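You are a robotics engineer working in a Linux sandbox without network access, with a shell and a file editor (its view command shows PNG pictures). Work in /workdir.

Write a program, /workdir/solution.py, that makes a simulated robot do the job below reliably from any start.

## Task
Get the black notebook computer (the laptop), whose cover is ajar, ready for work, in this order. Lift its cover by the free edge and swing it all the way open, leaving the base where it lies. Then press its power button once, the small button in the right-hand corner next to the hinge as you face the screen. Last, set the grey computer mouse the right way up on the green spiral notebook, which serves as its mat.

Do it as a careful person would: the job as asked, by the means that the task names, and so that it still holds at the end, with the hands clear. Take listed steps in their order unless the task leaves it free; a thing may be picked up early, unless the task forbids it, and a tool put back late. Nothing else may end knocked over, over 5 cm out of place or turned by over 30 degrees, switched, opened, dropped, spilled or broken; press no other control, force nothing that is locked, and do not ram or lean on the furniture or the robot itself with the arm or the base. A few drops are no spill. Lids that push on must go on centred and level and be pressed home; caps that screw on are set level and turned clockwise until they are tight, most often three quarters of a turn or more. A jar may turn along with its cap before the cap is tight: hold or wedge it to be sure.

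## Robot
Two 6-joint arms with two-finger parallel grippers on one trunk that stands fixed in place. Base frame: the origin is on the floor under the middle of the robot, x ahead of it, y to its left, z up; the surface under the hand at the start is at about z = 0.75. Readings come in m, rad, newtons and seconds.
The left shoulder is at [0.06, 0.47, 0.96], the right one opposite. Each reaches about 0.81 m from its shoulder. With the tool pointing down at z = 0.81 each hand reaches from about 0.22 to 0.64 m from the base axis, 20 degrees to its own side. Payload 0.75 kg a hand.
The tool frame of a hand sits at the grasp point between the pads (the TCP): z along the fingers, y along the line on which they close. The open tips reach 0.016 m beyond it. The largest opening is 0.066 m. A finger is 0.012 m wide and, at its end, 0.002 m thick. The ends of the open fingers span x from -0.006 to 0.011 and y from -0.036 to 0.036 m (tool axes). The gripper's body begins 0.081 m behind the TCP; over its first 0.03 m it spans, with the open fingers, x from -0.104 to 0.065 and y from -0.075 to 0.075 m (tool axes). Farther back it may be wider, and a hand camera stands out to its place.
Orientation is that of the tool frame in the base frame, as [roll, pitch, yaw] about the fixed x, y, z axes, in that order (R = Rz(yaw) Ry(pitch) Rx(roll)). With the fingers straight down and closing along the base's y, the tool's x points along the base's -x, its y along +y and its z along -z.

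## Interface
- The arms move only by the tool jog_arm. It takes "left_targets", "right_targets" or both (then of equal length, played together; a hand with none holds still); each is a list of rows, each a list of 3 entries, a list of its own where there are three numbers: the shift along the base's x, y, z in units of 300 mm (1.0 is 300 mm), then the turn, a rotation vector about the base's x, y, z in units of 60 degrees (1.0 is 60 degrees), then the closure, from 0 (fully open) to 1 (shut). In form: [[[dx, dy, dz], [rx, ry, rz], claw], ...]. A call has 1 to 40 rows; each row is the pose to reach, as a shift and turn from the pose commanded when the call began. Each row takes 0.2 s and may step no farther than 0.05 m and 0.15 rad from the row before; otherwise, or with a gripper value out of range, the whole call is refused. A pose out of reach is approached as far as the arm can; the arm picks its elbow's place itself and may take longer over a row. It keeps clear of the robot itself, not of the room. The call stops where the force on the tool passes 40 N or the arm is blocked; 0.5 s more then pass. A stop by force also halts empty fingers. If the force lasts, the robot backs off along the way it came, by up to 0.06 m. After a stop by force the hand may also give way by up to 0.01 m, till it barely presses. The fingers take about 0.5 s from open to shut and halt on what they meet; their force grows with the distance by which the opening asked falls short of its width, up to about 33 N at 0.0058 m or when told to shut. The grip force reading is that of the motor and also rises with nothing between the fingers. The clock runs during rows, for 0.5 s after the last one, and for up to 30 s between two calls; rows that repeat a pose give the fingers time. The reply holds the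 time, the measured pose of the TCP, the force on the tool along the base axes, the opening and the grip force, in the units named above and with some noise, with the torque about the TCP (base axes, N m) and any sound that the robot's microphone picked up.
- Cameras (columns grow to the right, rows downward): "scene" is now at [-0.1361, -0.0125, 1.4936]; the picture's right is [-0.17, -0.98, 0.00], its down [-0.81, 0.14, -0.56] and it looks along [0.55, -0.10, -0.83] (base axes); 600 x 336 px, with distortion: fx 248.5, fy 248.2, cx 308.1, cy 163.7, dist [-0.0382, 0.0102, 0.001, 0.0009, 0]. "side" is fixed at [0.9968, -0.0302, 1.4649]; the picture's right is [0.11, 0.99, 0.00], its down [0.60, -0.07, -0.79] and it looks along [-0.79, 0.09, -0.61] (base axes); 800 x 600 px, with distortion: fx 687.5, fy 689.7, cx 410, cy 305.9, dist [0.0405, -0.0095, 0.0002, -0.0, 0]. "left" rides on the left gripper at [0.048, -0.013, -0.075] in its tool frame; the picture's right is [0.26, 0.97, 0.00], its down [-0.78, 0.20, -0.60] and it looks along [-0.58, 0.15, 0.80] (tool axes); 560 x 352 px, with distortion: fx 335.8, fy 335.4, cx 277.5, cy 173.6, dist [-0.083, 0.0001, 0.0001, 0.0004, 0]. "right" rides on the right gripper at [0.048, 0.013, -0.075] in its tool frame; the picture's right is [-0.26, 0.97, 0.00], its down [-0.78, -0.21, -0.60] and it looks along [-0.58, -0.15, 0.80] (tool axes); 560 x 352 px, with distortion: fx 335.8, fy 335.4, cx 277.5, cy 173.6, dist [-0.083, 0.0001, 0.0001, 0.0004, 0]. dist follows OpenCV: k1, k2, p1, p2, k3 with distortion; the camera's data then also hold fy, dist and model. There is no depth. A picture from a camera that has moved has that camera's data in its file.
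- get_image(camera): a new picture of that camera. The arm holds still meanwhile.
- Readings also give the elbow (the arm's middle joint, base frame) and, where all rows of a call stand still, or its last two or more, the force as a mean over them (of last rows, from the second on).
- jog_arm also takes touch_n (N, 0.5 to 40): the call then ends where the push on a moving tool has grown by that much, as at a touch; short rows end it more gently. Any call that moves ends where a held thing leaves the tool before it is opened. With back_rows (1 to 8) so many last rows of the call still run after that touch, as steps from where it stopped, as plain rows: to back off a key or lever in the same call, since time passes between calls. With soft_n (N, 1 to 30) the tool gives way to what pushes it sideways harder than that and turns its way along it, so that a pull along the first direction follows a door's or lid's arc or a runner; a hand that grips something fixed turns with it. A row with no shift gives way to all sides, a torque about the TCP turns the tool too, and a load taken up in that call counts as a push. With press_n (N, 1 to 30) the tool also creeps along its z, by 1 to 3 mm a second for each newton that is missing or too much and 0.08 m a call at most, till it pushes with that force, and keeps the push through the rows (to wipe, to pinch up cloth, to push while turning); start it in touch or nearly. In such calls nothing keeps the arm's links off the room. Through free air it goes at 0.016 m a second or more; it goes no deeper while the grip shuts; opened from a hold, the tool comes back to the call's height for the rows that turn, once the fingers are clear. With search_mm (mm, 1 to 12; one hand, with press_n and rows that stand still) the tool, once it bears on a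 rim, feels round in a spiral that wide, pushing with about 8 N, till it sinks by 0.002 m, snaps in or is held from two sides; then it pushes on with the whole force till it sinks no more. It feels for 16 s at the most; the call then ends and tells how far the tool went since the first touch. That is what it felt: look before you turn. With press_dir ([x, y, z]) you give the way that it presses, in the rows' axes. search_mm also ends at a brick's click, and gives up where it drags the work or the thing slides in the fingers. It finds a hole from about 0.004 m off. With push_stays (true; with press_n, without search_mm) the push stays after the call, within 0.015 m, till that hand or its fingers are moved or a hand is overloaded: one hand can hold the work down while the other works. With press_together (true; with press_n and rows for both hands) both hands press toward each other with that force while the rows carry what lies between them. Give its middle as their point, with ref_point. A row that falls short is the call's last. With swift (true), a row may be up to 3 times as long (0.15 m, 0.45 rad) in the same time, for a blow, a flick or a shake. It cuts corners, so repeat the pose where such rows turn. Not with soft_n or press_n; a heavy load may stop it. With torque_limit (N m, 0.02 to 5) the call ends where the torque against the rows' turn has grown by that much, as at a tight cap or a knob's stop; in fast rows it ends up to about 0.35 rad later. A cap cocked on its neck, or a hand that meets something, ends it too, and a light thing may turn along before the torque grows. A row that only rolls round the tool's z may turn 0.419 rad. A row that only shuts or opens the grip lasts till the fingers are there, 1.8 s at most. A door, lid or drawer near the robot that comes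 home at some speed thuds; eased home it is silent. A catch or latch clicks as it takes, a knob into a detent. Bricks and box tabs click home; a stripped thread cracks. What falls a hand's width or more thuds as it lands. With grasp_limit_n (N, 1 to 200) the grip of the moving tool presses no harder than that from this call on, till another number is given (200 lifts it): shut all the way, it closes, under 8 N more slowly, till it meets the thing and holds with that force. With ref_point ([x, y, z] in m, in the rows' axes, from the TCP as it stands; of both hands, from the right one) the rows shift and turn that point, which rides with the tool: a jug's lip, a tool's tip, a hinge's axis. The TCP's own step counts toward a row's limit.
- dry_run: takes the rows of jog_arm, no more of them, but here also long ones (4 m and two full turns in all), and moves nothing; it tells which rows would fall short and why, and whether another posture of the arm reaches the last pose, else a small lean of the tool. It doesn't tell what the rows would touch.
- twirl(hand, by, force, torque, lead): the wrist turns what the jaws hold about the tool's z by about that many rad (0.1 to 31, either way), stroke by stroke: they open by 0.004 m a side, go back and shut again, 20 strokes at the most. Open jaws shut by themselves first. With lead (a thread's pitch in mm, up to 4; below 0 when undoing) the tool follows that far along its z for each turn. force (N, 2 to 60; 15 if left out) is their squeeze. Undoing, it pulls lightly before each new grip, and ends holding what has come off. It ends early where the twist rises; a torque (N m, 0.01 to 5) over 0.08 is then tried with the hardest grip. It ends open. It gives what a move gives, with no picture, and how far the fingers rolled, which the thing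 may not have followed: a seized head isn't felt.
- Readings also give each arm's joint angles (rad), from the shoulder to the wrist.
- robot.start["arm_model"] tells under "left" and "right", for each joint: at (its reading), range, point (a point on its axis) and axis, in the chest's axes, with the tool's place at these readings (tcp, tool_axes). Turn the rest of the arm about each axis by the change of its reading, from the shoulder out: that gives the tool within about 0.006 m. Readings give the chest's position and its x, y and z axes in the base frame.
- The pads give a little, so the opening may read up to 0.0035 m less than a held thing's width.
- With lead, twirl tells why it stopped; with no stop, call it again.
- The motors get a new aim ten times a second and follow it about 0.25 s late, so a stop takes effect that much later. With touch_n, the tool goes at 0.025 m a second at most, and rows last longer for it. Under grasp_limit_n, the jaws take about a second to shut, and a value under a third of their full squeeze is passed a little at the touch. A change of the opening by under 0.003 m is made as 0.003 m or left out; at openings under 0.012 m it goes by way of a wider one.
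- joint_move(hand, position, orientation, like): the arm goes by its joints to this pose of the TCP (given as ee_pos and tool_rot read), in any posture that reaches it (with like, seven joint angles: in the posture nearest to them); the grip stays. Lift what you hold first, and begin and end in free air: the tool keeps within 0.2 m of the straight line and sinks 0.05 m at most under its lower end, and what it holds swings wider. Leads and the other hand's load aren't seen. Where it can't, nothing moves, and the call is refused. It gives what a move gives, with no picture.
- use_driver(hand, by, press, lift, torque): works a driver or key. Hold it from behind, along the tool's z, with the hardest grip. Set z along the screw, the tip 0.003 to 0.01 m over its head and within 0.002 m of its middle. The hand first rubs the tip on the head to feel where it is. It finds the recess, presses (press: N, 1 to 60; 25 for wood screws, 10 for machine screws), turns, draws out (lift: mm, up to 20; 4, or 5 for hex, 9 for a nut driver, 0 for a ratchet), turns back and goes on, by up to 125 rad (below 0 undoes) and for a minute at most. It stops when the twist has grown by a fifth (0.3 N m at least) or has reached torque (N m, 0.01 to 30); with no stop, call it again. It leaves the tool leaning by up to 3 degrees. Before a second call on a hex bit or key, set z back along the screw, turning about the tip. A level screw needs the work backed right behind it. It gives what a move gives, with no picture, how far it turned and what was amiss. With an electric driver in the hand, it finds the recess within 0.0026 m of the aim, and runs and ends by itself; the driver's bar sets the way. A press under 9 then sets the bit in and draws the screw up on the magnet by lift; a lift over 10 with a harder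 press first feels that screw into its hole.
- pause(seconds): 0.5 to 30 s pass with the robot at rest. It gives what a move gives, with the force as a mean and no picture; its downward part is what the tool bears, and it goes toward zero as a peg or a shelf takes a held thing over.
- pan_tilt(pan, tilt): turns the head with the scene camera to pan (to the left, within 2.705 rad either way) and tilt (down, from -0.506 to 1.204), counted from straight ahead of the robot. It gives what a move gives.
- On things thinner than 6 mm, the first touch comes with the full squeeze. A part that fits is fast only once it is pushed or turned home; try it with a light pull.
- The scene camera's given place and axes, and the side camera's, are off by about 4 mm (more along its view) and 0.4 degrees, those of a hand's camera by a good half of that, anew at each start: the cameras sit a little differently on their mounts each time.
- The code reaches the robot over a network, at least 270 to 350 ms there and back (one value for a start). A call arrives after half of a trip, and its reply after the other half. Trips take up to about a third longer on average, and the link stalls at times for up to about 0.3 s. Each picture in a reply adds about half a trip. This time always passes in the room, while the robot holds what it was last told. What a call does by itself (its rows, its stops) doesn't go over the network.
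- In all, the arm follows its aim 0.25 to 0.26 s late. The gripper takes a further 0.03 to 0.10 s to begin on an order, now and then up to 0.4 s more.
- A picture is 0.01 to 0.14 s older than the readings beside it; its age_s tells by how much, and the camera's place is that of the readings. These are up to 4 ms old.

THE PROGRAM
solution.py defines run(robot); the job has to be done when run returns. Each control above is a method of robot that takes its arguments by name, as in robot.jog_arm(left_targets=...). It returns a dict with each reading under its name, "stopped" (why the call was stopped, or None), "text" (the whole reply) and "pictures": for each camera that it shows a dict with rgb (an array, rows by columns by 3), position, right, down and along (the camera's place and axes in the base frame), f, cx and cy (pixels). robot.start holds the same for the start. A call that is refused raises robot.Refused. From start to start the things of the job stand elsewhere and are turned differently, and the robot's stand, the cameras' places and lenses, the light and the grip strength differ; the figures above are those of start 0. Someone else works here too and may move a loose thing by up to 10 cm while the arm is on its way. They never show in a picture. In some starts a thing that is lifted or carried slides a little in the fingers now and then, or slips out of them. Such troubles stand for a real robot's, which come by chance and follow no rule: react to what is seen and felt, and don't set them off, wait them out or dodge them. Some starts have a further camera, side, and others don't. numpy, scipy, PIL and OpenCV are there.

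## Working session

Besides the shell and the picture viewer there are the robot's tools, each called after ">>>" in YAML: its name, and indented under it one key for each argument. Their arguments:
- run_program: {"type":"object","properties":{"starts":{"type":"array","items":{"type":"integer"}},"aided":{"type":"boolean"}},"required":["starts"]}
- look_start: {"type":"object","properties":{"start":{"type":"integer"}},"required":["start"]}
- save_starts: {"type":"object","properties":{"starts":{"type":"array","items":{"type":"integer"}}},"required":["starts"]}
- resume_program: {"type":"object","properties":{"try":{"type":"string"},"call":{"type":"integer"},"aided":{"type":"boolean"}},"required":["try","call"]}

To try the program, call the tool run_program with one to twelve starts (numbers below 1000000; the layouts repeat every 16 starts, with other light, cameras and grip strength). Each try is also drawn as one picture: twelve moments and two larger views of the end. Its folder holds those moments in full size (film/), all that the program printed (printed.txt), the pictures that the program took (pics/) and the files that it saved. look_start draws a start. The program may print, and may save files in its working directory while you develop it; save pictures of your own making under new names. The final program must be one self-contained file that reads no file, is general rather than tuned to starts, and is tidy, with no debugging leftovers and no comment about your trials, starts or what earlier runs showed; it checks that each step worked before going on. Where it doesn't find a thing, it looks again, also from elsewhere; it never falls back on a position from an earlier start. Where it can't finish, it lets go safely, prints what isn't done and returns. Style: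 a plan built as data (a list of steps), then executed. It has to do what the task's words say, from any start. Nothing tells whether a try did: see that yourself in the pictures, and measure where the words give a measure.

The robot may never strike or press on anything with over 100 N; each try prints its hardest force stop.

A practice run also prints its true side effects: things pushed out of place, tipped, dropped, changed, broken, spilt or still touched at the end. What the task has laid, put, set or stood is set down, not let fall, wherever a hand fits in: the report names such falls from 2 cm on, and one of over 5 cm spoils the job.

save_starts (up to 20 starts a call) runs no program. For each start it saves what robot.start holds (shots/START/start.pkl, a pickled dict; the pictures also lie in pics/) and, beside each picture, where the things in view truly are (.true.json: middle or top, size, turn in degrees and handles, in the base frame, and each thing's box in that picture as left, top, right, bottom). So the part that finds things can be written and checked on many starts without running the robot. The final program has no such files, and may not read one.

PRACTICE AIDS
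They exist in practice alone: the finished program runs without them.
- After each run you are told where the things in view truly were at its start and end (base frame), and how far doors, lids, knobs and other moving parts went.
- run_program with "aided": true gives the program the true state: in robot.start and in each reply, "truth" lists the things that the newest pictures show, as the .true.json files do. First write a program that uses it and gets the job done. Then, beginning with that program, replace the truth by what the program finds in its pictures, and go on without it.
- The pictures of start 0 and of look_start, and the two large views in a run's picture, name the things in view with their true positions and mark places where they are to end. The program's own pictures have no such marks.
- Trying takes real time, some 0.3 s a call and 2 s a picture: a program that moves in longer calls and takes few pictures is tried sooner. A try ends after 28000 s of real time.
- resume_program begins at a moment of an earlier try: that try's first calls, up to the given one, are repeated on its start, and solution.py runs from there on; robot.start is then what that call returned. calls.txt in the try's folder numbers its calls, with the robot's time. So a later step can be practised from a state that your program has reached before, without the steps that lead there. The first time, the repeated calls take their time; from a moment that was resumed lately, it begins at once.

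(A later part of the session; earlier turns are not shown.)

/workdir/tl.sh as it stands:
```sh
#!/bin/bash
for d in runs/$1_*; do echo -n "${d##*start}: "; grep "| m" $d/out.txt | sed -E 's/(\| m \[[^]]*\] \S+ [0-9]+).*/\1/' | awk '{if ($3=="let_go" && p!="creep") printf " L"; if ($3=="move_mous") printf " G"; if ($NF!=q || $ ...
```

>>> run_program:
  starts: [101,102,104,106,107,108,113,115]
  aided: true

```text
start 101: the program ran to its end; ended at 314 s after 200 calls; force stops 0; side effects: none; picture: runs/026_start101/film.png
truly, at the start (base frame, m): laptop lid middle [0.382, -0.08, 0.813], turned to 20.0 degrees (shut 0.0, open 105.0); computer mouse middle [0.289, 0.209, 0.769], turned -176.0 degrees; notebook middle [0.445, 0.22, 0.756], turned -90.0 degrees; laptop middle [0.375, -0.08, 0.76], turned 90.0 degrees
truly, at the end (base frame, m): laptop lid middle [0.525, -0.082, 0.887], turned to 105.0 degrees (shut 0.0, open 105.0); laptop power button middle [0.472, -0.24, 0.766], slid to -0.0 (shut 0.0, open 0.002); computer mouse middle [0.443, 0.202, 0.782], turned -173.0 degrees; notebook middle [0.444, 0.22, 0.756], turned -90.0 degrees; Left key middle [0.527, 0.467, 0.772], slid to -0.0 (shut 0.0, open 0.004); Down key middle [0.526, 0.448, 0.772], slid to -0.0 (shut 0.0, open 0.004); right Ctrl key middle [0.527, 0.493, 0.772], slid to -0.0 (shut 0.0, open 0.004); Right key middle [0.526, 0.43, 0.772], slid to -0.0 (shut 0.0, open 0.004); Menu key middle [0.528, 0.516, 0.772], slid to -0.0 (shut 0.0, open 0.004); number pad 0 key middle [0.525, 0.397, 0.772], slid to -0.0 (shut 0.0, open 0.004); Fn key middle [0.529, 0.54, 0.772], slid to -0.0 (shut 0.0, open 0.004); Up key middle [0.545, 0.448, 0.772], slid to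 -0.0 (shut 0.0, open 0.004); right Alt key middle [0.529, 0.563, 0.772], slid to -0.0 (shut 0.0, open 0.004); number pad dot key middle [0.524, 0.369, 0.772], slid to -0.0 (shut 0.0, open 0.004); right Shift key middle [0.546, 0.506, 0.772], slid to -0.0 (shut 0.0, open 0.004); number pad 1 key middle [0.544, 0.406, 0.772], slid to -0.0 (shut 0.0, open 0.004)
truly, parts that move: laptop lid turns from 0 (shut) to 105 (open) degrees: 20 at the start, 19.8 to 105 on the way, 105 at the end; Left key slides from 0 (shut) to 4 (open) mm: -0 at the start, -0 to -0 on the way, -0 at the end; Down key slides from 0 (shut) to 4 (open) mm: -0 at the start, -0 to -0 on the way, -0 at the end; right Ctrl key slides from 0 (shut) to 4 (open) mm: -0 at the start, -0 to -0 on the way, -0 at the end; Right key slides from 0 (shut) to 4 (open) mm: -0 at the start, -0 to -0 on the way, -0 at the end; Menu key slides from 0 (shut) to 4 (open) mm: -0 at the start, -0 to -0 on the way, -0 at the end; number pad 0 key slides from 0 (shut) to 4 (open) mm: -0 at the start, -0 to -0 on the way, -0 at the end; Fn key slides from 0 (shut) to 4 (open) mm: -0 at the start, -0 to -0 on the way, -0 at the end
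All steps are done.

start 102: the program ran to its end; ended at 286 s after 196 calls; force stops 0; side effects: none; picture: runs/026_start102/film.png
truly, at the start (base frame, m): laptop lid middle [0.382, -0.08, 0.812], turned to 19.8 degrees (shut 0.0, open 105.0); computer mouse middle [0.279, 0.207, 0.769], turned 0.0 degrees; notebook middle [0.445, 0.22, 0.756], turned -90.0 degrees; laptop middle [0.375, -0.08, 0.76], turned 90.0 degrees
truly, at the end (base frame, m): laptop lid middle [0.521, -0.077, 0.887], turned to 105.0 degrees (shut 0.0, open 105.0); laptop power button middle [0.471, -0.236, 0.766], slid to -0.0 (shut 0.0, open 0.002); computer mouse middle [0.444, 0.228, 0.782], turned 2.0 degrees; notebook middle [0.445, 0.22, 0.756], turned -90.0 degrees; Left key middle [0.527, 0.467, 0.772], slid to -0.0 (shut 0.0, open 0.004); Down key middle [0.526, 0.448, 0.772], slid to -0.0 (shut 0.0, open 0.004); right Ctrl key middle [0.527, 0.493, 0.772], slid to -0.0 (shut 0.0, open 0.004); Right key middle [0.526, 0.43, 0.772], slid to -0.0 (shut 0.0, open 0.004); Menu key middle [0.528, 0.516, 0.772], slid to -0.0 (shut 0.0, open 0.004); number pad 0 key middle [0.525, 0.397, 0.772], slid to -0.0 (shut 0.0, open 0.004); Fn key middle [0.529, 0.54, 0.772], slid to -0.0 (shut 0.0, open 0.004); Up key middle [0.545, 0.448, 0.772], slid to -0.0 (shut 0.0, open 0.004); number pad dot key middle [0.524, 0.369, 0.772], slid to -0.0 (shut 0.0, open 0.004); right Alt key middle [0.529, 0.563, 0.772], slid to -0.0 (shut 0.0, open 0.004); right Shift key middle [0.546, 0.506, 0.772], slid to -0.0 (shut 0.0, open 0.004); number pad 1 key middle [0.544, 0.406, 0.772], slid to -0.0 (shut 0.0, open 0.004)
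truly, parts that move: laptop lid turns from 0 (shut) to 105 (open) degrees: 19.8 at the start, 19.5 to 105 on the way, 105 at the end; Left key slides from 0 (shut) to 4 (open) mm: -0 at the start, -0 to -0 on the way, -0 at the end; Down key slides from 0 (shut) to 4 (open) mm: -0 at the start, -0 to -0 on the way, -0 at the end; right Ctrl key slides from 0 (shut) to 4 (open) mm: -0 at the start, -0 to -0 on the way, -0 at the end; Right key slides from 0 (shut) to 4 (open) mm: -0 at the start, -0 to -0 on the way, -0 at the end; Menu key slides from 0 (shut) to 4 (open) mm: -0 at the start, -0 to -0 on the way, -0 at the end; number pad 0 key slides from 0 (shut) to 4 (open) mm: -0 at the start, -0 to -0 on the way, -0 at the end; Fn key slides from 0 (shut) to 4 (open) mm: -0 at the start, -0 to -0 on the way, -0 at the end
All steps are done.

start 104: the program ran to its end; ended at 943 s after 711 calls; force stops 0; side effects: none; picture: runs/026_start104/film.png
truly, at the start (base frame, m): laptop lid middle [0.382, -0.08, 0.813], turned to 20.0 degrees (shut 0.0, open 105.0); computer mouse middle [0.295, 0.2, 0.769], turned 0.0 degrees; notebook middle [0.459, 0.221, 0.756], turned 96.0 degrees; laptop middle [0.375, -0.08, 0.76], turned 90.0 degrees
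truly, at the end (base frame, m): laptop lid middle [0.532, -0.077, 0.887], turned to 105.0 degrees (shut 0.0, open 105.0); laptop power button middle [0.471, -0.233, 0.766], slid to -0.0 (shut 0.0, open 0.002); computer mouse middle [0.449, 0.237, 0.782], turned 14.0 degrees; notebook middle [0.461, 0.221, 0.756], turned 96.0 degrees; Left key middle [0.527, 0.467, 0.772], slid to -0.0 (shut 0.0, open 0.004); Down key middle [0.526, 0.448, 0.772], slid to -0.0 (shut 0.0, open 0.004); Right key middle [0.526, 0.43, 0.772], slid to -0.0 (shut 0.0, open 0.004); right Ctrl key middle [0.527, 0.493, 0.772], slid to -0.0 (shut 0.0, open 0.004); Menu key middle [0.528, 0.516, 0.772], slid to -0.0 (shut 0.0, open 0.004); number pad 0 key middle [0.525, 0.397, 0.772], slid to -0.0 (shut 0.0, open 0.004); Fn key middle [0.529, 0.539, 0.772], slid to -0.0 (shut 0.0, open 0.004); number pad dot key middle [0.524, 0.369, 0.772], slid to -0.0 (shut 0.0, open 0.004); Up key middle [0.545, 0.448, 0.772], slid to -0.0 (shut 0.0, open 0.004); right Alt key middle [0.529, 0.563, 0.772], slid to -0.0 (shut 0.0, open 0.004); right Shift key middle [0.547, 0.506, 0.772], slid to -0.0 (shut 0.0, open 0.004); number pad 1 key middle [0.544, 0.406, 0.772], slid to -0.0 (shut 0.0, open 0.004)
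truly, parts that move: laptop lid turns from 0 (shut) to 105 (open) degrees: 20 at the start, 19.8 to 105 on the way, 105 at the end; Left key slides from 0 (shut) to 4 (open) mm: -0 at the start, -0 to -0 on the way, -0 at the end; Down key slides from 0 (shut) to 4 (open) mm: -0 at the start, -0 to -0 on the way, -0 at the end; right Ctrl key slides from 0 (shut) to 4 (open) mm: -0 at the start, -0 to -0 on the way, -0 at the end; Right key slides from 0 (shut) to 4 (open) mm: -0 at the start, -0 to -0 on the way, -0 at the end; Menu key slides from 0 (shut) to 4 (open) mm: -0 at the start, -0 to -0 on the way, -0 at the end; number pad 0 key slides from 0 (shut) to 4 (open) mm: -0 at the start, -0 to -0 on the way, -0 at the end; Fn key slides from 0 (shut) to 4 (open) mm: -0 at the start, -0 to -0 on the way, -0 at the end
Not done: set the mouse on the notebook; leave the cover all the way open.

start 106: the program ran to its end; ended at 297 s after 200 calls; force stops 0; side effects: none; picture: runs/026_start106/film.png
truly, at the start (base frame, m): laptop lid middle [0.382, -0.08, 0.812], turned to 19.8 degrees (shut 0.0, open 105.0); computer mouse middle [0.295, 0.2, 0.769], turned 0.0 degrees; notebook middle [0.462, 0.215, 0.756], turned -102.0 degrees; laptop middle [0.375, -0.08, 0.76], turned 90.0 degrees
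truly, at the end (base frame, m): laptop lid middle [0.522, -0.079, 0.887], turned to 105.0 degrees (shut 0.0, open 105.0); laptop power button middle [0.472, -0.239, 0.766], slid to -0.0 (shut 0.0, open 0.002); computer mouse middle [0.462, 0.212, 0.782], turned 3.0 degrees; notebook middle [0.462, 0.215, 0.756], turned -102.0 degrees; Left key middle [0.527, 0.467, 0.772], slid to -0.0 (shut 0.0, open 0.004); Down key middle [0.526, 0.448, 0.772], slid to -0.0 (shut 0.0, open 0.004); right Ctrl key middle [0.527, 0.493, 0.772], slid to -0.0 (shut 0.0, open 0.004); Right key middle [0.526, 0.43, 0.772], slid to -0.0 (shut 0.0, open 0.004); Menu key middle [0.528, 0.516, 0.772], slid to -0.0 (shut 0.0, open 0.004); number pad 0 key middle [0.525, 0.397, 0.772], slid to -0.0 (shut 0.0, open 0.004); Fn key middle [0.529, 0.54, 0.772], slid to -0.0 (shut 0.0, open 0.004); Up key middle [0.545, 0.448, 0.772], slid to -0.0 (shut 0.0, open 0.004); number pad dot key middle [0.524, 0.369, 0.772], slid to -0.0 (shut 0.0, open 0.004); right Alt key middle [0.529, 0.563, 0.772], slid to -0.0 (shut 0.0, open 0.004); right Shift key middle [0.546, 0.506, 0.772], slid to -0.0 (shut 0.0, open 0.004); number pad 1 key middle [0.544, 0.406, 0.772], slid to -0.0 (shut 0.0, open 0.004)
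truly, parts that move: laptop lid turns from 0 (shut) to 105 (open) degrees: 19.8 at the start, 19.6 to 105 on the way, 105 at the end; Left key slides from 0 (shut) to 4 (open) mm: -0 at the start, -0 to -0 on the way, -0 at the end; Down key slides from 0 (shut) to 4 (open) mm: -0 at the start, -0 to -0 on the way, -0 at the end; right Ctrl key slides from 0 (shut) to 4 (open) mm: -0 at the start, -0 to -0 on the way, -0 at the end; Right key slides from 0 (shut) to 4 (open) mm: -0 at the start, -0 to -0 on the way, -0 at the end; Menu key slides from 0 (shut) to 4 (open) mm: -0 at the start, -0 to -0 on the way, -0 at the end; number pad 0 key slides from 0 (shut) to 4 (open) mm: -0 at the start, -0 to -0 on the way, -0 at the end; Fn key slides from 0 (shut) to 4 (open) mm: -0 at the start, -0 to -0 on the way, -0 at the end
All steps are done.

start 107: the program ran to its end; ended at 291 s after 198 calls; force stops 0; side effects: none; picture: runs/026_start107/film.png
truly, at the start (base frame, m): laptop lid middle [0.382, -0.08, 0.813], turned to 19.9 degrees (shut 0.0, open 105.0); computer mouse middle [0.295, 0.2, 0.769], turned 0.0 degrees; notebook middle [0.471, 0.2, 0.756], turned 90.0 degrees; laptop middle [0.375, -0.08, 0.76], turned 90.0 degrees
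truly, at the end (base frame, m): laptop lid middle [0.526, -0.079, 0.887], turned to 105.0 degrees (shut 0.0, open 105.0); laptop power button middle [0.473, -0.238, 0.766], slid to -0.0 (shut 0.0, open 0.002); computer mouse middle [0.471, 0.205, 0.782], turned 2.0 degrees; notebook middle [0.472, 0.2, 0.756], turned 90.0 degrees; Left key middle [0.527, 0.467, 0.772], slid to -0.0 (shut 0.0, open 0.004); Down key middle [0.526, 0.448, 0.772], slid to -0.0 (shut 0.0, open 0.004); right Ctrl key middle [0.527, 0.493, 0.772], slid to -0.0 (shut 0.0, open 0.004); Right key middle [0.526, 0.43, 0.772], slid to -0.0 (shut 0.0, open 0.004); Menu key middle [0.528, 0.516, 0.772], slid to -0.0 (shut 0.0, open 0.004); number pad 0 key middle [0.525, 0.397, 0.772], slid to -0.0 (shut 0.0, open 0.004); Fn key middle [0.529, 0.539, 0.772], slid to -0.0 (shut 0.0, open 0.004); Up key middle [0.545, 0.448, 0.772], slid to -0.0 (shut 0.0, open 0.004); number pad dot key middle [0.524, 0.369, 0.772], slid to -0.0 (shut 0.0, open 0.004); right Alt key middle [0.529, 0.563, 0.772], slid to -0.0 (shut 0.0, open 0.004); right Shift key middle [0.547, 0.506, 0.772], slid to -0.0 (shut 0.0, open 0.004); number pad 1 key middle [0.544, 0.406, 0.772], slid to -0.0 (shut 0.0, open 0.004)
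truly, parts that move: laptop lid turns from 0 (shut) to 105 (open) degrees: 19.9 at the start, 19.7 to 105 on the way, 105 at the end; right Ctrl key slides from 0 (shut) to 4 (open) mm: -0 at the start, -0 to -0 on the way, -0 at the end; Menu key slides from 0 (shut) to 4 (open) mm: -0 at the start, -0 to -0 on the way, -0 at the end; number pad 0 key slides from 0 (shut) to 4 (open) mm: -0 at the start, -0 to -0 on the way, -0 at the end; Fn key slides from 0 (shut) to 4 (open) mm: -0 at the start, -0 to -0 on the way, -0 at the end; number pad dot key slides from 0 (shut) to 4 (open) mm: -0 at the start, -0 to -0 on the way, -0 at the end; right Alt key slides from 0 (shut) to 4 (open) mm: -0 at the start, -0 to -0 on the way, -0 at the end; right Shift key slides from 0 (shut) to 4 (open) mm: -0 at the start, -0 to -0 on the way, -0 at the end
All steps are done.

start 108: the program ran to its end; ended at 268 s after 165 calls; force stops 0; side effects: none; picture: runs/026_start108/film.png
truly, at the start (base frame, m): laptop lid middle [0.332, -0.13, 0.813], turned to 19.9 degrees (shut 0.0, open 105.0); computer mouse middle [0.236, 0.2, 0.769], turned 14.0 degrees; notebook middle [0.409, 0.181, 0.756], turned 89.0 degrees; laptop middle [0.325, -0.13, 0.76], turned 90.0 degrees; number pad Enter key middle [0.483, 0.3, 0.772], slid to -0.0 (shut 0.0, open 0.004)
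truly, at the end (base frame, m): laptop lid middle [0.33, -0.13, 0.807], turned to 17.2 degrees (shut 0.0, open 105.0); computer mouse middle [0.236, 0.2, 0.769], turned 14.0 degrees; notebook middle [0.409, 0.181, 0.756], turned 89.0 degrees; Menu key middle [0.478, 0.466, 0.772], slid to -0.0 (shut 0.0, open 0.004); right Ctrl key middle [0.477, 0.443, 0.772], slid to -0.0 (shut 0.0, open 0.004); Fn key middle [0.479, 0.49, 0.772], slid to -0.0 (shut 0.0, open 0.004); Left key middle [0.477, 0.417, 0.772], slid to -0.0 (shut 0.0, open 0.004); right Alt key middle [0.479, 0.513, 0.772], slid to -0.0 (shut 0.0, open 0.004); Down key middle [0.476, 0.398, 0.772], slid to -0.0 (shut 0.0, open 0.004); right Shift key middle [0.496, 0.456, 0.772], slid to -0.0 (shut 0.0, open 0.004); Right key middle [0.476, 0.38, 0.772], slid to -0.0 (shut 0.0, open 0.004); slash key middle [0.497, 0.491, 0.772], slid to -0.0 (shut 0.0, open 0.004); dot key middle [0.498, 0.51, 0.772], slid to -0.0 (shut 0.0, open 0.004); comma key middle [0.498, 0.529, 0.772], slid to -0.0 (shut 0.0, open 0.004); Up key middle [0.495, 0.398, 0.772], slid to -0.0 (shut 0.0, open 0.004); number pad 0 key middle [0.475, 0.347, 0.772], slid to -0.0 (shut 0.0, open 0.004)
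truly, parts that move: laptop lid turns from 0 (shut) to 105 (open) degrees: 19.9 at the start, 17.2 to 19.9 on the way, 17.2 at the end; number pad Enter key slides from 0 (shut) to 4 (open) mm: -0 at the start, -0 to -0 on the way, -0 at the end; Menu key slides from 0 (shut) to 4 (open) mm: -0 at the start, -0 to -0 on the way, -0 at the end; right Ctrl key slides from 0 (shut) to 4 (open) mm: -0 at the start, -0 to -0 on the way, -0 at the end; Fn key slides from 0 (shut) to 4 (open) mm: -0 at the start, -0 to -0 on the way, -0 at the end; Left key slides from 0 (shut) to 4 (open) mm: -0 at the start, -0 to -0 on the way, -0 at the end; right Alt key slides from 0 (shut) to 4 (open) mm: -0 at the start, -0 to -0 on the way, -0 at the end; Down key slides from 0 (shut) to 4 (open) mm: -0 at the start, -0 to -0 on the way, -0 at the end
Not done: lift the cover by its free edge; swing the cover all the way open; press the power button once; set the mouse on the notebook; leave the cover all the way open.

start 113: the program ran to its end; ended at 314 s after 214 calls; force stops 0; side effects: none; picture: runs/026_start113/film.png
truly, at the start (base frame, m): laptop lid middle [0.382, -0.13, 0.813], turned to 19.9 degrees (shut 0.0, open 105.0); computer mouse middle [0.293, 0.272, 0.769], turned 3.0 degrees; notebook middle [0.445, 0.17, 0.756], turned -90.0 degrees; laptop middle [0.375, -0.13, 0.76], turned 90.0 degrees
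truly, at the end (base frame, m): laptop lid middle [0.528, -0.126, 0.887], turned to 105.0 degrees (shut 0.0, open 105.0); laptop power button middle [0.472, -0.283, 0.766], slid to -0.0 (shut 0.0, open 0.002); computer mouse middle [0.451, 0.175, 0.782], turned -1.0 degrees; notebook middle [0.445, 0.17, 0.756], turned -90.0 degrees; Menu key middle [0.528, 0.466, 0.772], slid to -0.0 (shut 0.0, open 0.004); right Ctrl key middle [0.527, 0.443, 0.772], slid to -0.0 (shut 0.0, open 0.004); Fn key middle [0.529, 0.49, 0.772], slid to -0.0 (shut 0.0, open 0.004); Left key middle [0.527, 0.417, 0.772], slid to -0.0 (shut 0.0, open 0.004); right Alt key middle [0.529, 0.513, 0.772], slid to -0.0 (shut 0.0, open 0.004); Down key middle [0.526, 0.398, 0.772], slid to -0.0 (shut 0.0, open 0.004); Right key middle [0.526, 0.38, 0.772], slid to -0.0 (shut 0.0, open 0.004); right Shift key middle [0.546, 0.456, 0.772], slid to -0.0 (shut 0.0, open 0.004); slash key middle [0.547, 0.491, 0.772], slid to -0.0 (shut 0.0, open 0.004); dot key middle [0.548, 0.51, 0.772], slid to -0.0 (shut 0.0, open 0.004); Up key middle [0.545, 0.398, 0.772], slid to -0.0 (shut 0.0, open 0.004); number pad 0 key middle [0.525, 0.347, 0.772], slid to -0.0 (shut 0.0, open 0.004)
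truly, parts that move: laptop lid turns from 0 (shut) to 105 (open) degrees: 19.9 at the start, 19.7 to 105 on the way, 105 at the end; right Shift key slides from 0 (shut) to 4 (open) mm: -0 at the start, -0 to -0 on the way, -0 at the end; number pad 0 key slides from 0 (shut) to 4 (open) mm: -0 at the start, -0 to -0 on the way, -0 at the end; Space key slides from 0 (shut) to 4 (open) mm: -0 at the start, -0 to -0 on the way, -0 at the end; Enter key slides from 0 (shut) to 4 (open) mm: -0 at the start, -0 to -0 on the way, -0 at the end; quote key slides from 0 (shut) to 4 (open) mm: -0 at the start, -0 to -0 on the way, -0 at the end; number pad 1 key slides from 0 (shut) to 4 (open) mm: -0 at the start, -0 to -0 on the way, -0 at the end; number pad dot key slides from 0 (shut) to 4 (open) mm: -0 at the start, -0 to -0 on the way, -0 at the end
All steps are done.

start 115: the program ran to its end; ended at 311 s after 203 calls; force stops 0; side effects: none; picture: runs/026_start115/film.png
truly, at the start (base frame, m): laptop lid middle [0.382, -0.13, 0.813], turned to 20.0 degrees (shut 0.0, open 105.0); computer mouse middle [0.275, 0.165, 0.769], turned 0.0 degrees; notebook middle [0.445, 0.17, 0.756], turned -90.0 degrees; laptop middle [0.375, -0.13, 0.76], turned 90.0 degrees
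truly, at the end (base frame, m): laptop lid middle [0.53, -0.141, 0.887], turned to 105.0 degrees (shut 0.0, open 105.0); laptop power button middle [0.471, -0.297, 0.766], slid to -0.0 (shut 0.0, open 0.002); computer mouse middle [0.44, 0.169, 0.782], turned 1.0 degrees; notebook middle [0.445, 0.17, 0.756], turned -90.0 degrees; Menu key middle [0.528, 0.466, 0.772], slid to -0.0 (shut 0.0, open 0.004); right Ctrl key middle [0.527, 0.443, 0.772], slid to -0.0 (shut 0.0, open 0.004); Fn key middle [0.529, 0.49, 0.772], slid to -0.0 (shut 0.0, open 0.004); Left key middle [0.527, 0.417, 0.772], slid to -0.0 (shut 0.0, open 0.004); right Alt key middle [0.529, 0.513, 0.772], slid to -0.0 (shut 0.0, open 0.004); Down key middle [0.526, 0.398, 0.772], slid to -0.0 (shut 0.0, open 0.004); Right key middle [0.526, 0.38, 0.772], slid to -0.0 (shut 0.0, open 0.004); right Shift key middle [0.546, 0.456, 0.772], slid to -0.0 (shut 0.0, open 0.004); slash key middle [0.547, 0.491, 0.772], slid to -0.0 (shut 0.0, open 0.004); dot key middle [0.548, 0.51, 0.772], slid to -0.0 (shut 0.0, open 0.004); Up key middle [0.545, 0.398, 0.772], slid to -0.0 (shut 0.0, open 0.004); comma key middle [0.548, 0.529, 0.772], slid to -0.0 (shut 0.0, open 0.004)
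truly, parts that move: laptop lid turns from 0 (shut) to 105 (open) degrees: 20 at the start, 19.8 to 105 on the way, 105 at the end; Menu key slides from 0 (shut) to 4 (open) mm: -0 at the start, -0 to -0 on the way, -0 at the end; right Ctrl key slides from 0 (shut) to 4 (open) mm: -0 at the start, -0 to -0 on the way, -0 at the end; right Alt key slides from 0 (shut) to 4 (open) mm: -0 at the start, -0 to -0 on the way, -0 at the end; right Shift key slides from 0 (shut) to 4 (open) mm: -0 at the start, -0 to -0 on the way, -0 at the end; number pad 0 key slides from 0 (shut) to 4 (open) mm: -0 at the start, -0 to -0 on the way, -0 at the end; Space key slides from 0 (shut) to 4 (open) mm: -0 at the start, -0 to -0 on the way, -0 at the end; Enter key slides from 0 (shut) to 4 (open) mm: -0 at the start, -0 to -0 on the way, -0 at the end
All steps are done.
```

```bash
cd /workdir && ls && python3 sm.py 026; ./tl.sh 026
```

```text
__pycache__
clear.py
clear2.py
clear3.py
clear4.py
clear5.py
clear6.py
clear7.py
clear8.py
devlib.py
devwrap.py
e1.py
e10.py
e11.py
e12.py
e13.py
e14.py
e15.py
e2.py
e3.py
e4.py
e5.py
e6.py
e7.py
e8.py
e9.py
fing.py
fing2.py
geo.py
head.py
jt.py
kin.py
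lg.sh
lg2.sh
mk.sh
mont.py
ms.sh
out.txt
pics
runs
seg.sh
shots
show.py
sm.py
solution.py
start0
t1.py
t10.py
t11.py
t12.py
t2.py
t3.py
t4.py
t5.py
t6.py
t7.py
t8.py
t9.py
tail.py
tl.sh
tmp
vis.py
## 026_start101 lift 21 55.1 [5 -3] -1.1 F 32; swin 12 105.0 [10 -3] -2.9 F 36; end 105.0 [0 -2] 0.6 Fmax 36 73 l swing_c
  lap 0.253 btn 0.9 blue 0.51 mouse 1.13 1.82 2.15 1.65 1.52 2.04 lean 0 tilt max 3 end 0 zmax 36
   109 r bear_down  F [2 0 8] heard: click
   110 r reach [452 F [14 9 -8] heard: click
## 026_start102 lift 19 60.5 [0 2] -0.6 F 30; swin 9 105.0 [2 3] -1.1 F 28; end 105.0 [-4 3] 1.7 Fmax 30 34 l lift_co
  lap 0.292 btn 0.86 blue 0.56 mouse 1.02 1.76 2.59 2.37 1.86 1.95 lean 0 tilt max 1 end 0 zmax 39
   104 r bear_down  F [2 1 8] heard: click
## 026_start104 lift 17 51.4 [12 4] -3.4 F 24; swin 13 105.0 [21 1] -6.3 F 35; end 105.0 [8 4] -2.9 Fmax 36 109 r bear_d
  lap 0.237 btn 0.84 blue 0.5 mouse 1.08 1.67 2.4 1.97 1.87 1.54 1.96 1.98 2.36 2.07 1.68 1.89 1.92 2.57 1.9 1.73 1.99 1.94 2.59 1.95 1.67 1.94 1.92 2.47 2.03 1.63 2.02 1.98 2.55 1.96 1.63 1.87 1.9 2.54 2.16 1.51 1.97 1.96 2.56 1.97 1.73 1.92 lean 0 tilt max 14 end 0 zmax 40
   110 r reach [446 F [11 9 -8] heard: click
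   #711 PRINT Not done: set the mouse on the notebook; leave the cover all the way open.
## 026_start106 lift 19 60.7 [0 0] -0.0 F 27; swin 9 105.0 [2 1] -1.1 F 30; end 105.0 [-3 0] 1.7 Fmax 30 138 l bear_d
  lap 0.258 btn 0.9 blue 0.49 mouse 1.0 1.72 2.47 2.1 1.69 1.97 lean 0 tilt max 11 end 0 zmax 34
   104 r bear_down  F [-4 -2 16] heard: click
## 026_start107 lift 17 55.2 [3 0] -0.6 F 23; swin 10 105.0 [8 1] -2.3 F 31; end 105.0 [2 0] 0.6 Fmax 31 59 l swing_c
  lap 0.26 btn 0.82 blue 0.47 mouse 1.1 1.47 2.3 1.61 1.28 1.63 lean 0 tilt max 1 end 0 zmax 39
   103 r bear_down  F [-12 -9 13] heard: click
## 026_start108 lift 58 17.3 [0 0] -0.0 F 21; end 17.2 [0 0] -0.0 Fmax 31 96 r bear_do
  lap 0.213 btn  blue mouse lean tilt max  end zmax 0
   16 l enter [190 -106 871] e [-28 -3 21] 1 lag [27   row 2 (row 2: the arm would meet the robot's body; short by 0.008 m and 0.0 rad)
   57 l enter [185 -106 871] e [-32 -3 24] 1 lag [31   row 2 (row 2: the arm would meet the robot's body; short by 0.015 m and 0.0 rad)
   100 l enter [182 -107 872] e [-35 -4 28] 1 lag [33  row 1 (row 1: the arm would meet the robot's body; short by 0.008 m and 0.0 rad)
   139 l enter [182 -107 873] e [-34 -3 32] 1 lag [32  row 1 (row 1: the arm would meet the robot's body; short by 0.012 m and 0.0 rad)
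   #165 PRINT Not done: lift the cover by its free edge; swing the cover all the way open; press the power button once; set the mouse on the notebook; leave the cover all th
## 026_start113 lift 23 56.1 [8 4] -1.7 F 33; swin 11 105.0 [15 4] -4.0 F 37; end 105.0 [3 4] -0.6 Fmax 37 113 r bear_d
  lap 0.266 btn 0.83 blue 0.58 mouse 1.19 1.55 2.1 1.25 1.82 1.42 1.71 lean 0 tilt max 2 end 0 zmax 37
   114 r reach [444 F [12 6 -8] heard: click
## 026_start115 lift 23 53.1 [11 -10] -3.4 F 30; swin 12 105.0 [19 -11] -5.2 F 38; end 105.0 [5 -10] -1.7 Fmax 38 63 l swing_c
  lap 0.251 btn 0.9 blue 0.5 mouse 0.72 1.48 2.25 1.76 1.44 1.84 lean 0 tilt max 2 end 0 zmax 38
   109 r bear_down  F [-13 -8 15] heard: click
101:  G101213212 L0100
102:  G0101010101 L00
104:  G010210101 L00 G0103232124323 L00 G010101210 L00 G0101010120 L00 G01010120 L0100 G04(14)(11)787401 L00 G01210 L00 G0101012010 L00
106:  G010(10)9(10)(11)(10)86210 L00
107:  G0101010 L00
108: 
113:  G010201010 L00
115:  G01210101010 L00
```

```bash
cd /workdir && cat head.py
```

```text
"""Open the laptop, press its power button once and set the mouse on the green notebook."""
import itertools
from collections import namedtuple
from contextlib import suppress

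import cv2
import numpy as np
from scipy.ndimage import map_coordinates
from scipy.optimize import minimize
from scipy.spatial.transform import Rotation

X, Y, Z = np.eye(3)
TABLE = 0.75
OPEN = 0.066
FINGERTIPS = np.array([0.0035, 0.0, 0.0165])  # between the fingers' ends, in tool axes
STIFFNESS = 2500.0  # of a folded arm, N/m
FRICTION = 7.0  # the upward force that a freely sinking hand reads, N
WRIST_RANGE = 170.0
HOOK_POSTURE = [1.4, 0.7, 0, 1.4, -1.1, 0.8, 0.4]
CARRY_HEIGHT = 0.031

# The laptop's frame has its origin in the middle of the hinge; x points away from the user.
HINGE_HEIGHT = 0.022
BASE_FRONT = -0.2405
HALF_WIDTH = 0.1775
COVER_LENGTH = 0.243
HALF_OPEN = 49.0
FULLY_OPEN = 105.0
BUTTON_CORNER = np.array([-0.023, -0.157, -0.004])
NOTEBOOK_SIZE = np.array([0.21, 0.155, 0.013])


class Trouble(Exception):
    """A step has not worked."""
def note(*a): pass  #DEV


# ---------------------------------------------------------------- geometry

Pose = namedtuple("Pose", "pos rot")


def shifted(pose, offset):
    return Pose(pose.pos + offset, pose.rot)


def turn(axis, degrees):
    return Rotation.from_euler(axis, degrees, degrees=True).as_matrix()


def pointing(down, heading, roll=0.0):
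    """Tool axes with the fingers dipped by down along heading; at no roll the camera is underneath."""
    return turn("z", heading) @ turn("y", 90 + down) @ turn("z", roll)


def folded(degrees, period=180):
    return (degrees + period / 2) % period - period / 2


def grid(*axes):
    return np.array(list(itertools.product(*axes)), float)


def climb(score, start, steps):
    """The local maximum of score near start, and its value."""
    steps = np.asarray(steps, float)
    simplex = np.vstack([np.zeros(len(steps)), np.eye(len(steps))])
    best = minimize(lambda v: -score(start + v * steps), simplex[0], method="Nelder-Mead",
                    options=dict(initial_simplex=simplex, xatol=0.02, fatol=np.inf))
    return start + best.x * steps, -best.fun


def best_of(scored, count):
    return sorted(scored, key=lambda entry: -entry[1])[:count]


class Place:
    """Where a thing lies and how it is turned about the vertical."""

    def __init__(self, origin, yaw):
        self.origin, self.yaw, self.axes = np.array(origin, float), yaw, turn("z", yaw)

    def at(self, local):
        return self.origin + np.asarray(local, float) @ self.axes.T

    def local(self, points):
        return (points - self.origin) @ self.axes


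class Laptop(Place):
    BASE = grid((BASE_FRONT, 0.001), (-HALF_WIDTH, HALF_WIDTH), (-HINGE_HEIGHT, -0.001))
    COVER = grid((-0.238, 0.001), (-HALF_WIDTH, HALF_WIDTH), (-0.002, 0.005))

    def __init__(self, x, y, yaw, angle):
        super().__init__([x, y, TABLE + HINGE_HEIGHT], yaw)
        self.angle = angle

    def solids(self):
        return [self.at(self.BASE), self.at(self.COVER @ turn("y", self.angle).T)]


class Notebook(Place):
    BLOCK = grid((-0.5, 0.5), (-0.5, 0.5), (-0.5, 0)) * NOTEBOOK_SIZE

    def __init__(self, x, y, yaw):
        super().__init__([x, y, TABLE + NOTEBOOK_SIZE[2]], yaw)

    def solids(self):
        return [self.at(self.BLOCK)]

    def margin(self, points):
        """How far the outermost of the points lies inside the notebook's outline."""
        return (NOTEBOOK_SIZE / 2 - np.abs(self.local(points)))[..., :2].min()


def mouse_shell(along, around):
    """Points on the mouse: along runs from -1 (rear) to 1 (nose), around is the angle from its ridge."""
    width = (1 - np.abs(along) ** 4.2) ** 0.54 * np.polyval([4.1, 9.4, 2.4, -6.2, 30.2], along)
    height = (1 - np.abs(along) ** 2.15) ** 0.555 * (27.1 - 5.4 * along)
    side, up = np.sin(around), np.cos(around)
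    radius = (np.abs(side) ** 2.8 + np.abs(up) ** 2.8) ** (-1 / 2.8)
    shell = 56 * along, width * radius * side, 10.3 + np.where(up > 0, height, np.minimum(height, 10.3)) * radius * up
    return np.stack(np.broadcast_arrays(*shell), -1) / 1000


def unit(vectors):
    return vectors / (np.linalg.norm(vectors, axis=-1, keepdims=True) + 1e-12)


SHELL = mouse_shell(np.sin(np.linspace(-1.55, 1.55, 40))[:, None], np.linspace(-2.6, 2.6, 50))
SHELL_NORMALS = unit(np.cross(*np.gradient(SHELL, axis=(0, 1))))
CROSS_SEAM = mouse_shell(0.099, np.linspace(-1, 1, 31))
MIDDLE_SEAM = mouse_shell(np.r_[0.12:0.32:8j, 0.73:0.89:5j], 0.0)
WHEEL_SLOT = mouse_shell(np.linspace(0.34, 0.7, 8), 0.0)
SLOT_NORMALS = np.repeat([Y, -Y, -X, X], [8, 8, 3, 3], axis=0)
SLOT_EDGES = np.vstack([WHEEL_SLOT + 0.0046 * Y, WHEEL_SLOT - 0.0046 * Y,
                        *(WHEEL_SLOT[end] + np.outer([-0.003, 0, 0.003], Y) for end in (0, -1))])
PLAIN_SHELL = mouse_shell(*np.vstack([grid(np.r_[-0.7:-0.05:6j], np.r_[-0.6:0.6:5j]), grid(np.r_[0.2:0.7:6j], (-0.6, 0.6))]).T)


# ---------------------------------------------------------------- seeing

class View:
    """One picture with its camera's model."""

    def __init__(self, picture):
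        self.rgb = np.asarray(picture["rgb"], np.float32)
        self.position = np.array(picture["position"], float)
        u, _, v = np.linalg.svd(np.array([picture[k] for k in ("right", "down", "along")], float).T)
        self.axes = u @ v
        self.focal = np.array([picture["f"], picture.get("fy", picture["f"])])
        self.centre = np.array([picture["cx"], picture["cy"]])
        self.distortion = picture.get("dist", [0.0] * 5)

    def project(self, points):
        q = (points - self.position) @ self.axes
        x, y = (np.clip(q[..., k] / np.maximum(q[..., 2], 1e-3), -1.5, 1.5) for k in (0, 1))
        k1, k2, p1, p2, k3 = self.distortion
        r = x * x + y * y
        gain = 1 + r * (k1 + r * (k2 + r * k3)) + 2 * p1 * y + 2 * p2 * x
        return np.stack([x * gain + p2 * r, y * gain + p1 * r], -1) * self.focal + self.centre

    def shows(self, uv):
        return ((uv > 1) & (uv < np.array(self.rgb.shape[1::-1]) - 2)).all(-1)

    def from_above(self, centre, reach, cell):
        """The level plane round centre as a square map, and the place of each of its cells."""
        offsets = np.arange(reach, -reach, -cell)
        places = np.dstack(np.meshgrid(offsets, offsets, [0.0], indexing="ij")) + centre
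        return cv2.remap(self.rgb, self.project(places).astype(np.float32), None, cv2.INTER_LINEAR), places

    def log_grey(self, sigma):
        return blur(np.log(self.rgb.mean(2) + 15), sigma)

    def white(self):
        """The colour of the bare table."""
        colours = self.rgb[::4, ::4].reshape(-1, 3)
        return np.median(colours[colours.sum(1) >= np.percentile(colours.sum(1), 80)], axis=0)

    def coverage(self, weights, zoom):
        """A function that sums the weights over all that some convex solids cover in the picture."""
        weights = cv2.resize(weights, None, fx=zoom, fy=zoom) / zoom ** 2

        def total(solids):
            hulls = [cv2.convexHull(np.int32(((self.project(s) + 0.5) * zoom - 0.5) * 16)) for s in solids]
            corners = np.clip(np.vstack(hulls)[:, 0] // 16, 0, np.array(weights.shape[::-1]) - 1)
            low, high = corners.min(0), corners.max(0) + 2
            patch = weights[low[1]:high[1], low[0]:high[0]]
            mask = np.zeros(patch.shape, np.uint8)
            for hull in hulls:
                cv2.fillConvexPoly(mask, np.int32(hull - 16 * low), 1, shift=4)
            return cv2.mean(patch, mask)[0] * cv2.countNonZero(mask)

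        return total


def blur(image, sigma):
    return cv2.GaussianBlur(np.float32(image), (0, 0), sigma)


def sample(image, uv):
    return map_coordinates(image, [uv[..., 1], uv[..., 0]], order=1, mode="nearest")


def ramp(values, low, high):
    return np.clip((values - low) / (high - low), 0, 1)


def saturate(values, half):
    return values / (np.abs(values) + half)


def find_laptop(view, last=None):
    """Fit base and cover to the black outline on the white table; the last sighting settles a close call."""
    red, _, blue = np.moveaxis(view.rgb / view.white(), 2, 0)
    light = ramp(red, 0.18, 0.75) * ramp(blue - red, 0.4, 0.2)  # the lit screen counts as dark

    def fit(sigma, zoom):
        weights = cv2.Laplacian(blur(light, sigma), cv2.CV_32F) * sigma - 0.04 * np.float32(light)
        total = view.coverage(weights, zoom)
        return lambda v: total(Laptop(*v).solids()) * (1 - 0.08 * ramp(distance(v), 0, 0.03))

    def distance(v):
        return np.linalg.norm(v[:2] - last.origin[:2]) if last else 0.0

    rough, fine = fit(2.5, 1), fit(0.9, 6)
    found = []
    for angle in (20, 50, 75, 100):
        start = max(grid(np.arange(0.38, 0.67, 0.02), np.arange(-0.3, 0.21, 0.02), [0], [angle]), key=rough)
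        start = climb(rough, start, [0.01, 0.01, 4, 8])[0]
        found.append(climb(fine, start, [0.003, 0.003, 1, 2]))
    # Seen edge on, a steeper cover looks much like a farther hinge.
    trials = best_of(found, 1)[0][0] + grid(np.arange(-0.06, 0.03, 0.005), [0], [0], np.arange(-6, 12, 0.5))
    best, score = climb(fine, max(trials, key=fine), [0.002, 0.002, 0.7, 1.5])
    note('laptop', best * [1000, 1000, 1, 1], round(score / view.focal[0], 3))  #DEV
    return Laptop(*best) if score > 0.15 * view.focal[0] else None


def screen_is_lit(view, laptop):
    screen = laptop.at(grid(np.r_[-0.19:-0.05:8j], np.r_[-0.12:0.12:12j], [0]) @ turn("y", laptop.angle).T)
    colours = view.rgb / view.white()
    note('blue', round(float(np.median(sample(colours[..., 2] - colours[..., 0], view.project(screen)))), 2))  #DEV
    return np.median(sample(colours[..., 2] - colours[..., 0], view.project(screen))) > 0.15


def find_notebook(view):
    """Fit the notebook to the largest green patch; dark parts of the picture may hide some of it."""
    def greenness(rgb):
        rgb = blur(rgb, 0.7) / view.white()
        return ramp((rgb[..., 1] - rgb[..., [0, 2]].max(-1)) / (rgb[..., 1] + 0.15), 0.1, 0.25)

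    top, places = view.from_above([0.45, 0.0, TABLE], 0.65, 0.005)
    green = greenness(top) * (places[..., 0] < 0.75)
    patch = blur(green, 10)
    if patch.max() < 0.25:
        return None
    middle = places[np.unravel_index(patch.argmax(), patch.shape)]
    weights = greenness(view.rgb) - 0.5 * ramp(view.rgb[..., 2] / view.white()[2], 0.45, 0.7)
    total = view.coverage(np.float32(weights), 2)

    def fit(v):
        return total(Notebook(*v).solids())

    found = [climb(fit, np.array([middle[0], middle[1], yaw]), [0.015, 0.015, 8]) for yaw in (-45, 0, 45, 90)]
    note('notebook', best_of(found, 1)[0][0] * [1000, 1000, 1], round(best_of(found, 1)[0][1]))  #DEV
    return Notebook(*best_of(found, 1)[0][0])


def dark_spots(view, centre, reach):
    """Places near centre that look like a mouse's wheel: dark, on an even grey."""
    cell = 0.002
    top, places = view.from_above([centre[0], centre[1], TABLE + 0.036], reach, cell)
    level = blur(np.log(top.min(2) + 15), 1.8)
    ring = [np.roll(level, np.int32(np.round(7 * turn("z", a)[0, :2])), (0, 1)) for a in range(0, 360, 30)]
    low, high = np.sort(ring, axis=0)[[4, 10]]
    likely = view.shows(view.project(places)) & (places[..., 0] < 0.68) & (low > np.log(0.25 * view.white().min() + 15))
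    depth = (low - level - (high - low)) * likely
    peaks = (depth > 0.04) & (depth == cv2.dilate(depth, np.ones((9, 9))))
    return places[peaks][np.argsort(-depth[peaks])[:16]]


def mouse_likeness(view, pixels_per_mm, sigma):
    """A function that rates poses (x, y, z, yaw) by outline, wheel slot, seams and even grey."""
    close_up = ramp(pixels_per_mm, 0.4, 1.0)
    image = view.log_grey(sigma)
    shade = -np.log((blur(view.rgb, sigma) / view.white()).min(2) + 0.05)

    def likeness(pose, shifts=np.zeros(3)):
        mouse = Place(pose[:3], pose[3])

        def pixels(points):
            return view.project(mouse.at(points) + shifts[..., None, :])

        def across(points, normals, span):
            uv = pixels(points)
            step = unit(view.project(mouse.at(points + 1e-4 * normals)) - view.project(mouse.at(points))) * span * sigma
            return sample(image, np.array([uv - step, uv, uv + step])) * view.shows(uv)

        def seam(points, normal):
            before, on, after = across(points, normal, 2.5)
            return saturate((before + after) / 2 - on, 0.1 / sigma).mean(-1)

        grazing = 0.1 - np.abs((unit(mouse.local(view.position) - SHELL) * SHELL_NORMALS).sum(-1))
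        inner, _, outer = across(SHELL[grazing > 0], SHELL_NORMALS[grazing > 0], 1.5)
        outline = np.average(saturate(np.abs(outer - inner), 0.1), -1, grazing[grazing > 0])
        inner, _, outer = across(SLOT_EDGES, SLOT_NORMALS, 1.5)
        slot = saturate(outer - inner, 0.3).mean(-1)
        seams = (seam(CROSS_SEAM, X) + 0.5 * seam(MIDDLE_SEAM, Y)) * close_up
        body = sample(shade, pixels(PLAIN_SHELL))
        flaws = 2 * body.std(-1) + np.interp(body.mean(-1), [0.1, 0.25, 0.8, 1.4], [0.5 - 0.5 * close_up, 0, 0, 1.5])
        afloat = (pose[2] - TABLE - 0.006) / 0.04 / min(pixels_per_mm, 1)
        globals()['TERMS'] = np.round([outline, slot, seams, flaws, body.mean()], 2) if globals().get('DBG') else 0  #DEV
        return 2 * outline + 1.5 * slot + seams - flaws - afloat ** 2

    return likeness


def find_mouse(view, centre, reach, least=1.2):
    """The grey mouse within reach of centre; its x axis points at its nose."""
    pixels_per_mm = view.focal[0] / np.linalg.norm(view.position - centre) / 1000
    rough = mouse_likeness(view, pixels_per_mm, 0.4 + 1.1 * pixels_per_mm)
    fine = mouse_likeness(view, pixels_per_mm, 0.5 + 0.3 * pixels_per_mm)
    starts = []
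    for spot, yaw in itertools.product(dark_spots(view, centre, reach), range(0, 360, 10)):
        shifts = Place(np.zeros(3), yaw).at(grid(np.r_[-8:8:9j], (-2, 0, 2), [0]) / 1000 - WHEEL_SLOT.mean(0))
        pose = np.r_[spot + shifts[0], yaw]
        scores = rough(pose, shifts - shifts[0])
        starts.append((np.r_[spot + shifts[scores.argmax()], yaw], scores.max()))
    found = [climb(rough, start, [0.002, 0.002, 0.004, 4]) for start, _ in best_of(starts, 10)]
    found = [climb(fine, start, [0.001, 0.001, 0.002, 1.5]) for start, _ in best_of(found, 4)]
    for pose, score in best_of(found, 1):
        globals().update(FOUND=found, FINE=fine, SCORE=score)  #DEV
        note('mouse', pose * [1000, 1000, 1000, 1], round(score, 2))  #DEV
        if score > least:
            return Place(pose[:3], pose[3])
    return None


def find_button(view, guess, reach):
    """The place of the power symbol within reach of guess."""
    cell = 0.0004
    top, places = view.from_above(guess, reach + 25 * cell, cell)
    found = []
    for scale in (0.88, 1.0, 1.14):
        down, right = np.mgrid[-25:26, -25:26] * cell * 1000 / scale
        radius = np.hypot(down, right)
        symbol = (np.abs(radius - 1.95) < 0.45) | ((np.abs(right) < 0.45) & (np.abs(down - 1.6) < 1.5))
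        match = cv2.matchTemplate(blur(top.mean(2), 0.7), blur(0.25 * (radius < 4.5) + symbol, 1.2), cv2.TM_CCOEFF_NORMED)
        row, column = np.unravel_index(match.argmax(), match.shape)
        found.append((places[row + 25, column + 25], match.max()))
    place, score = best_of(found, 1)[0]
    note('button', place * 1000, round(float(score), 2))  #DEV
    return place if score > 0.7 else None


def find_fingertips(view, hand):
    """Where a hand's camera sees the point between the ends of its open fingers, in tool axes."""
    edges = []
    for side in (-OPEN / 2, OPEN / 2):
        a, b = np.array([0.005, side, 0]), np.array([-0.005, side, 0])
        edges += [(a, b), (a, a + [0.0058, 0, -0.02]), (b, b + [-0.002, 0, -0.011])]
    model = np.array([a + (b - a) * np.linspace(0.1, 0.9, 12)[:, None] for a, b in edges])
    image = view.log_grey(1.3)

    def score(tips):
        uv = view.project((model + tips[..., None, None, :]) @ hand.rot.T + hand.pos)
        across = 1.5 * unit(uv[..., -1:, ::-1] - uv[..., :1, ::-1]) * [1, -1]
        step = sample(image, uv + across) - sample(image, uv - across)
        return np.sqrt(np.abs(step.reshape(*step.shape[:-1], 3, 4).mean(-1))).mean((-1, -2))

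    trials = FINGERTIPS + grid(np.r_[-5.6:5.6:17j], np.r_[-5.6:5.6:17j], range(-7, 8)) / 1000
    return climb(score, trials[score(trials).argmax()], [0.0004] * 3)[0]
```

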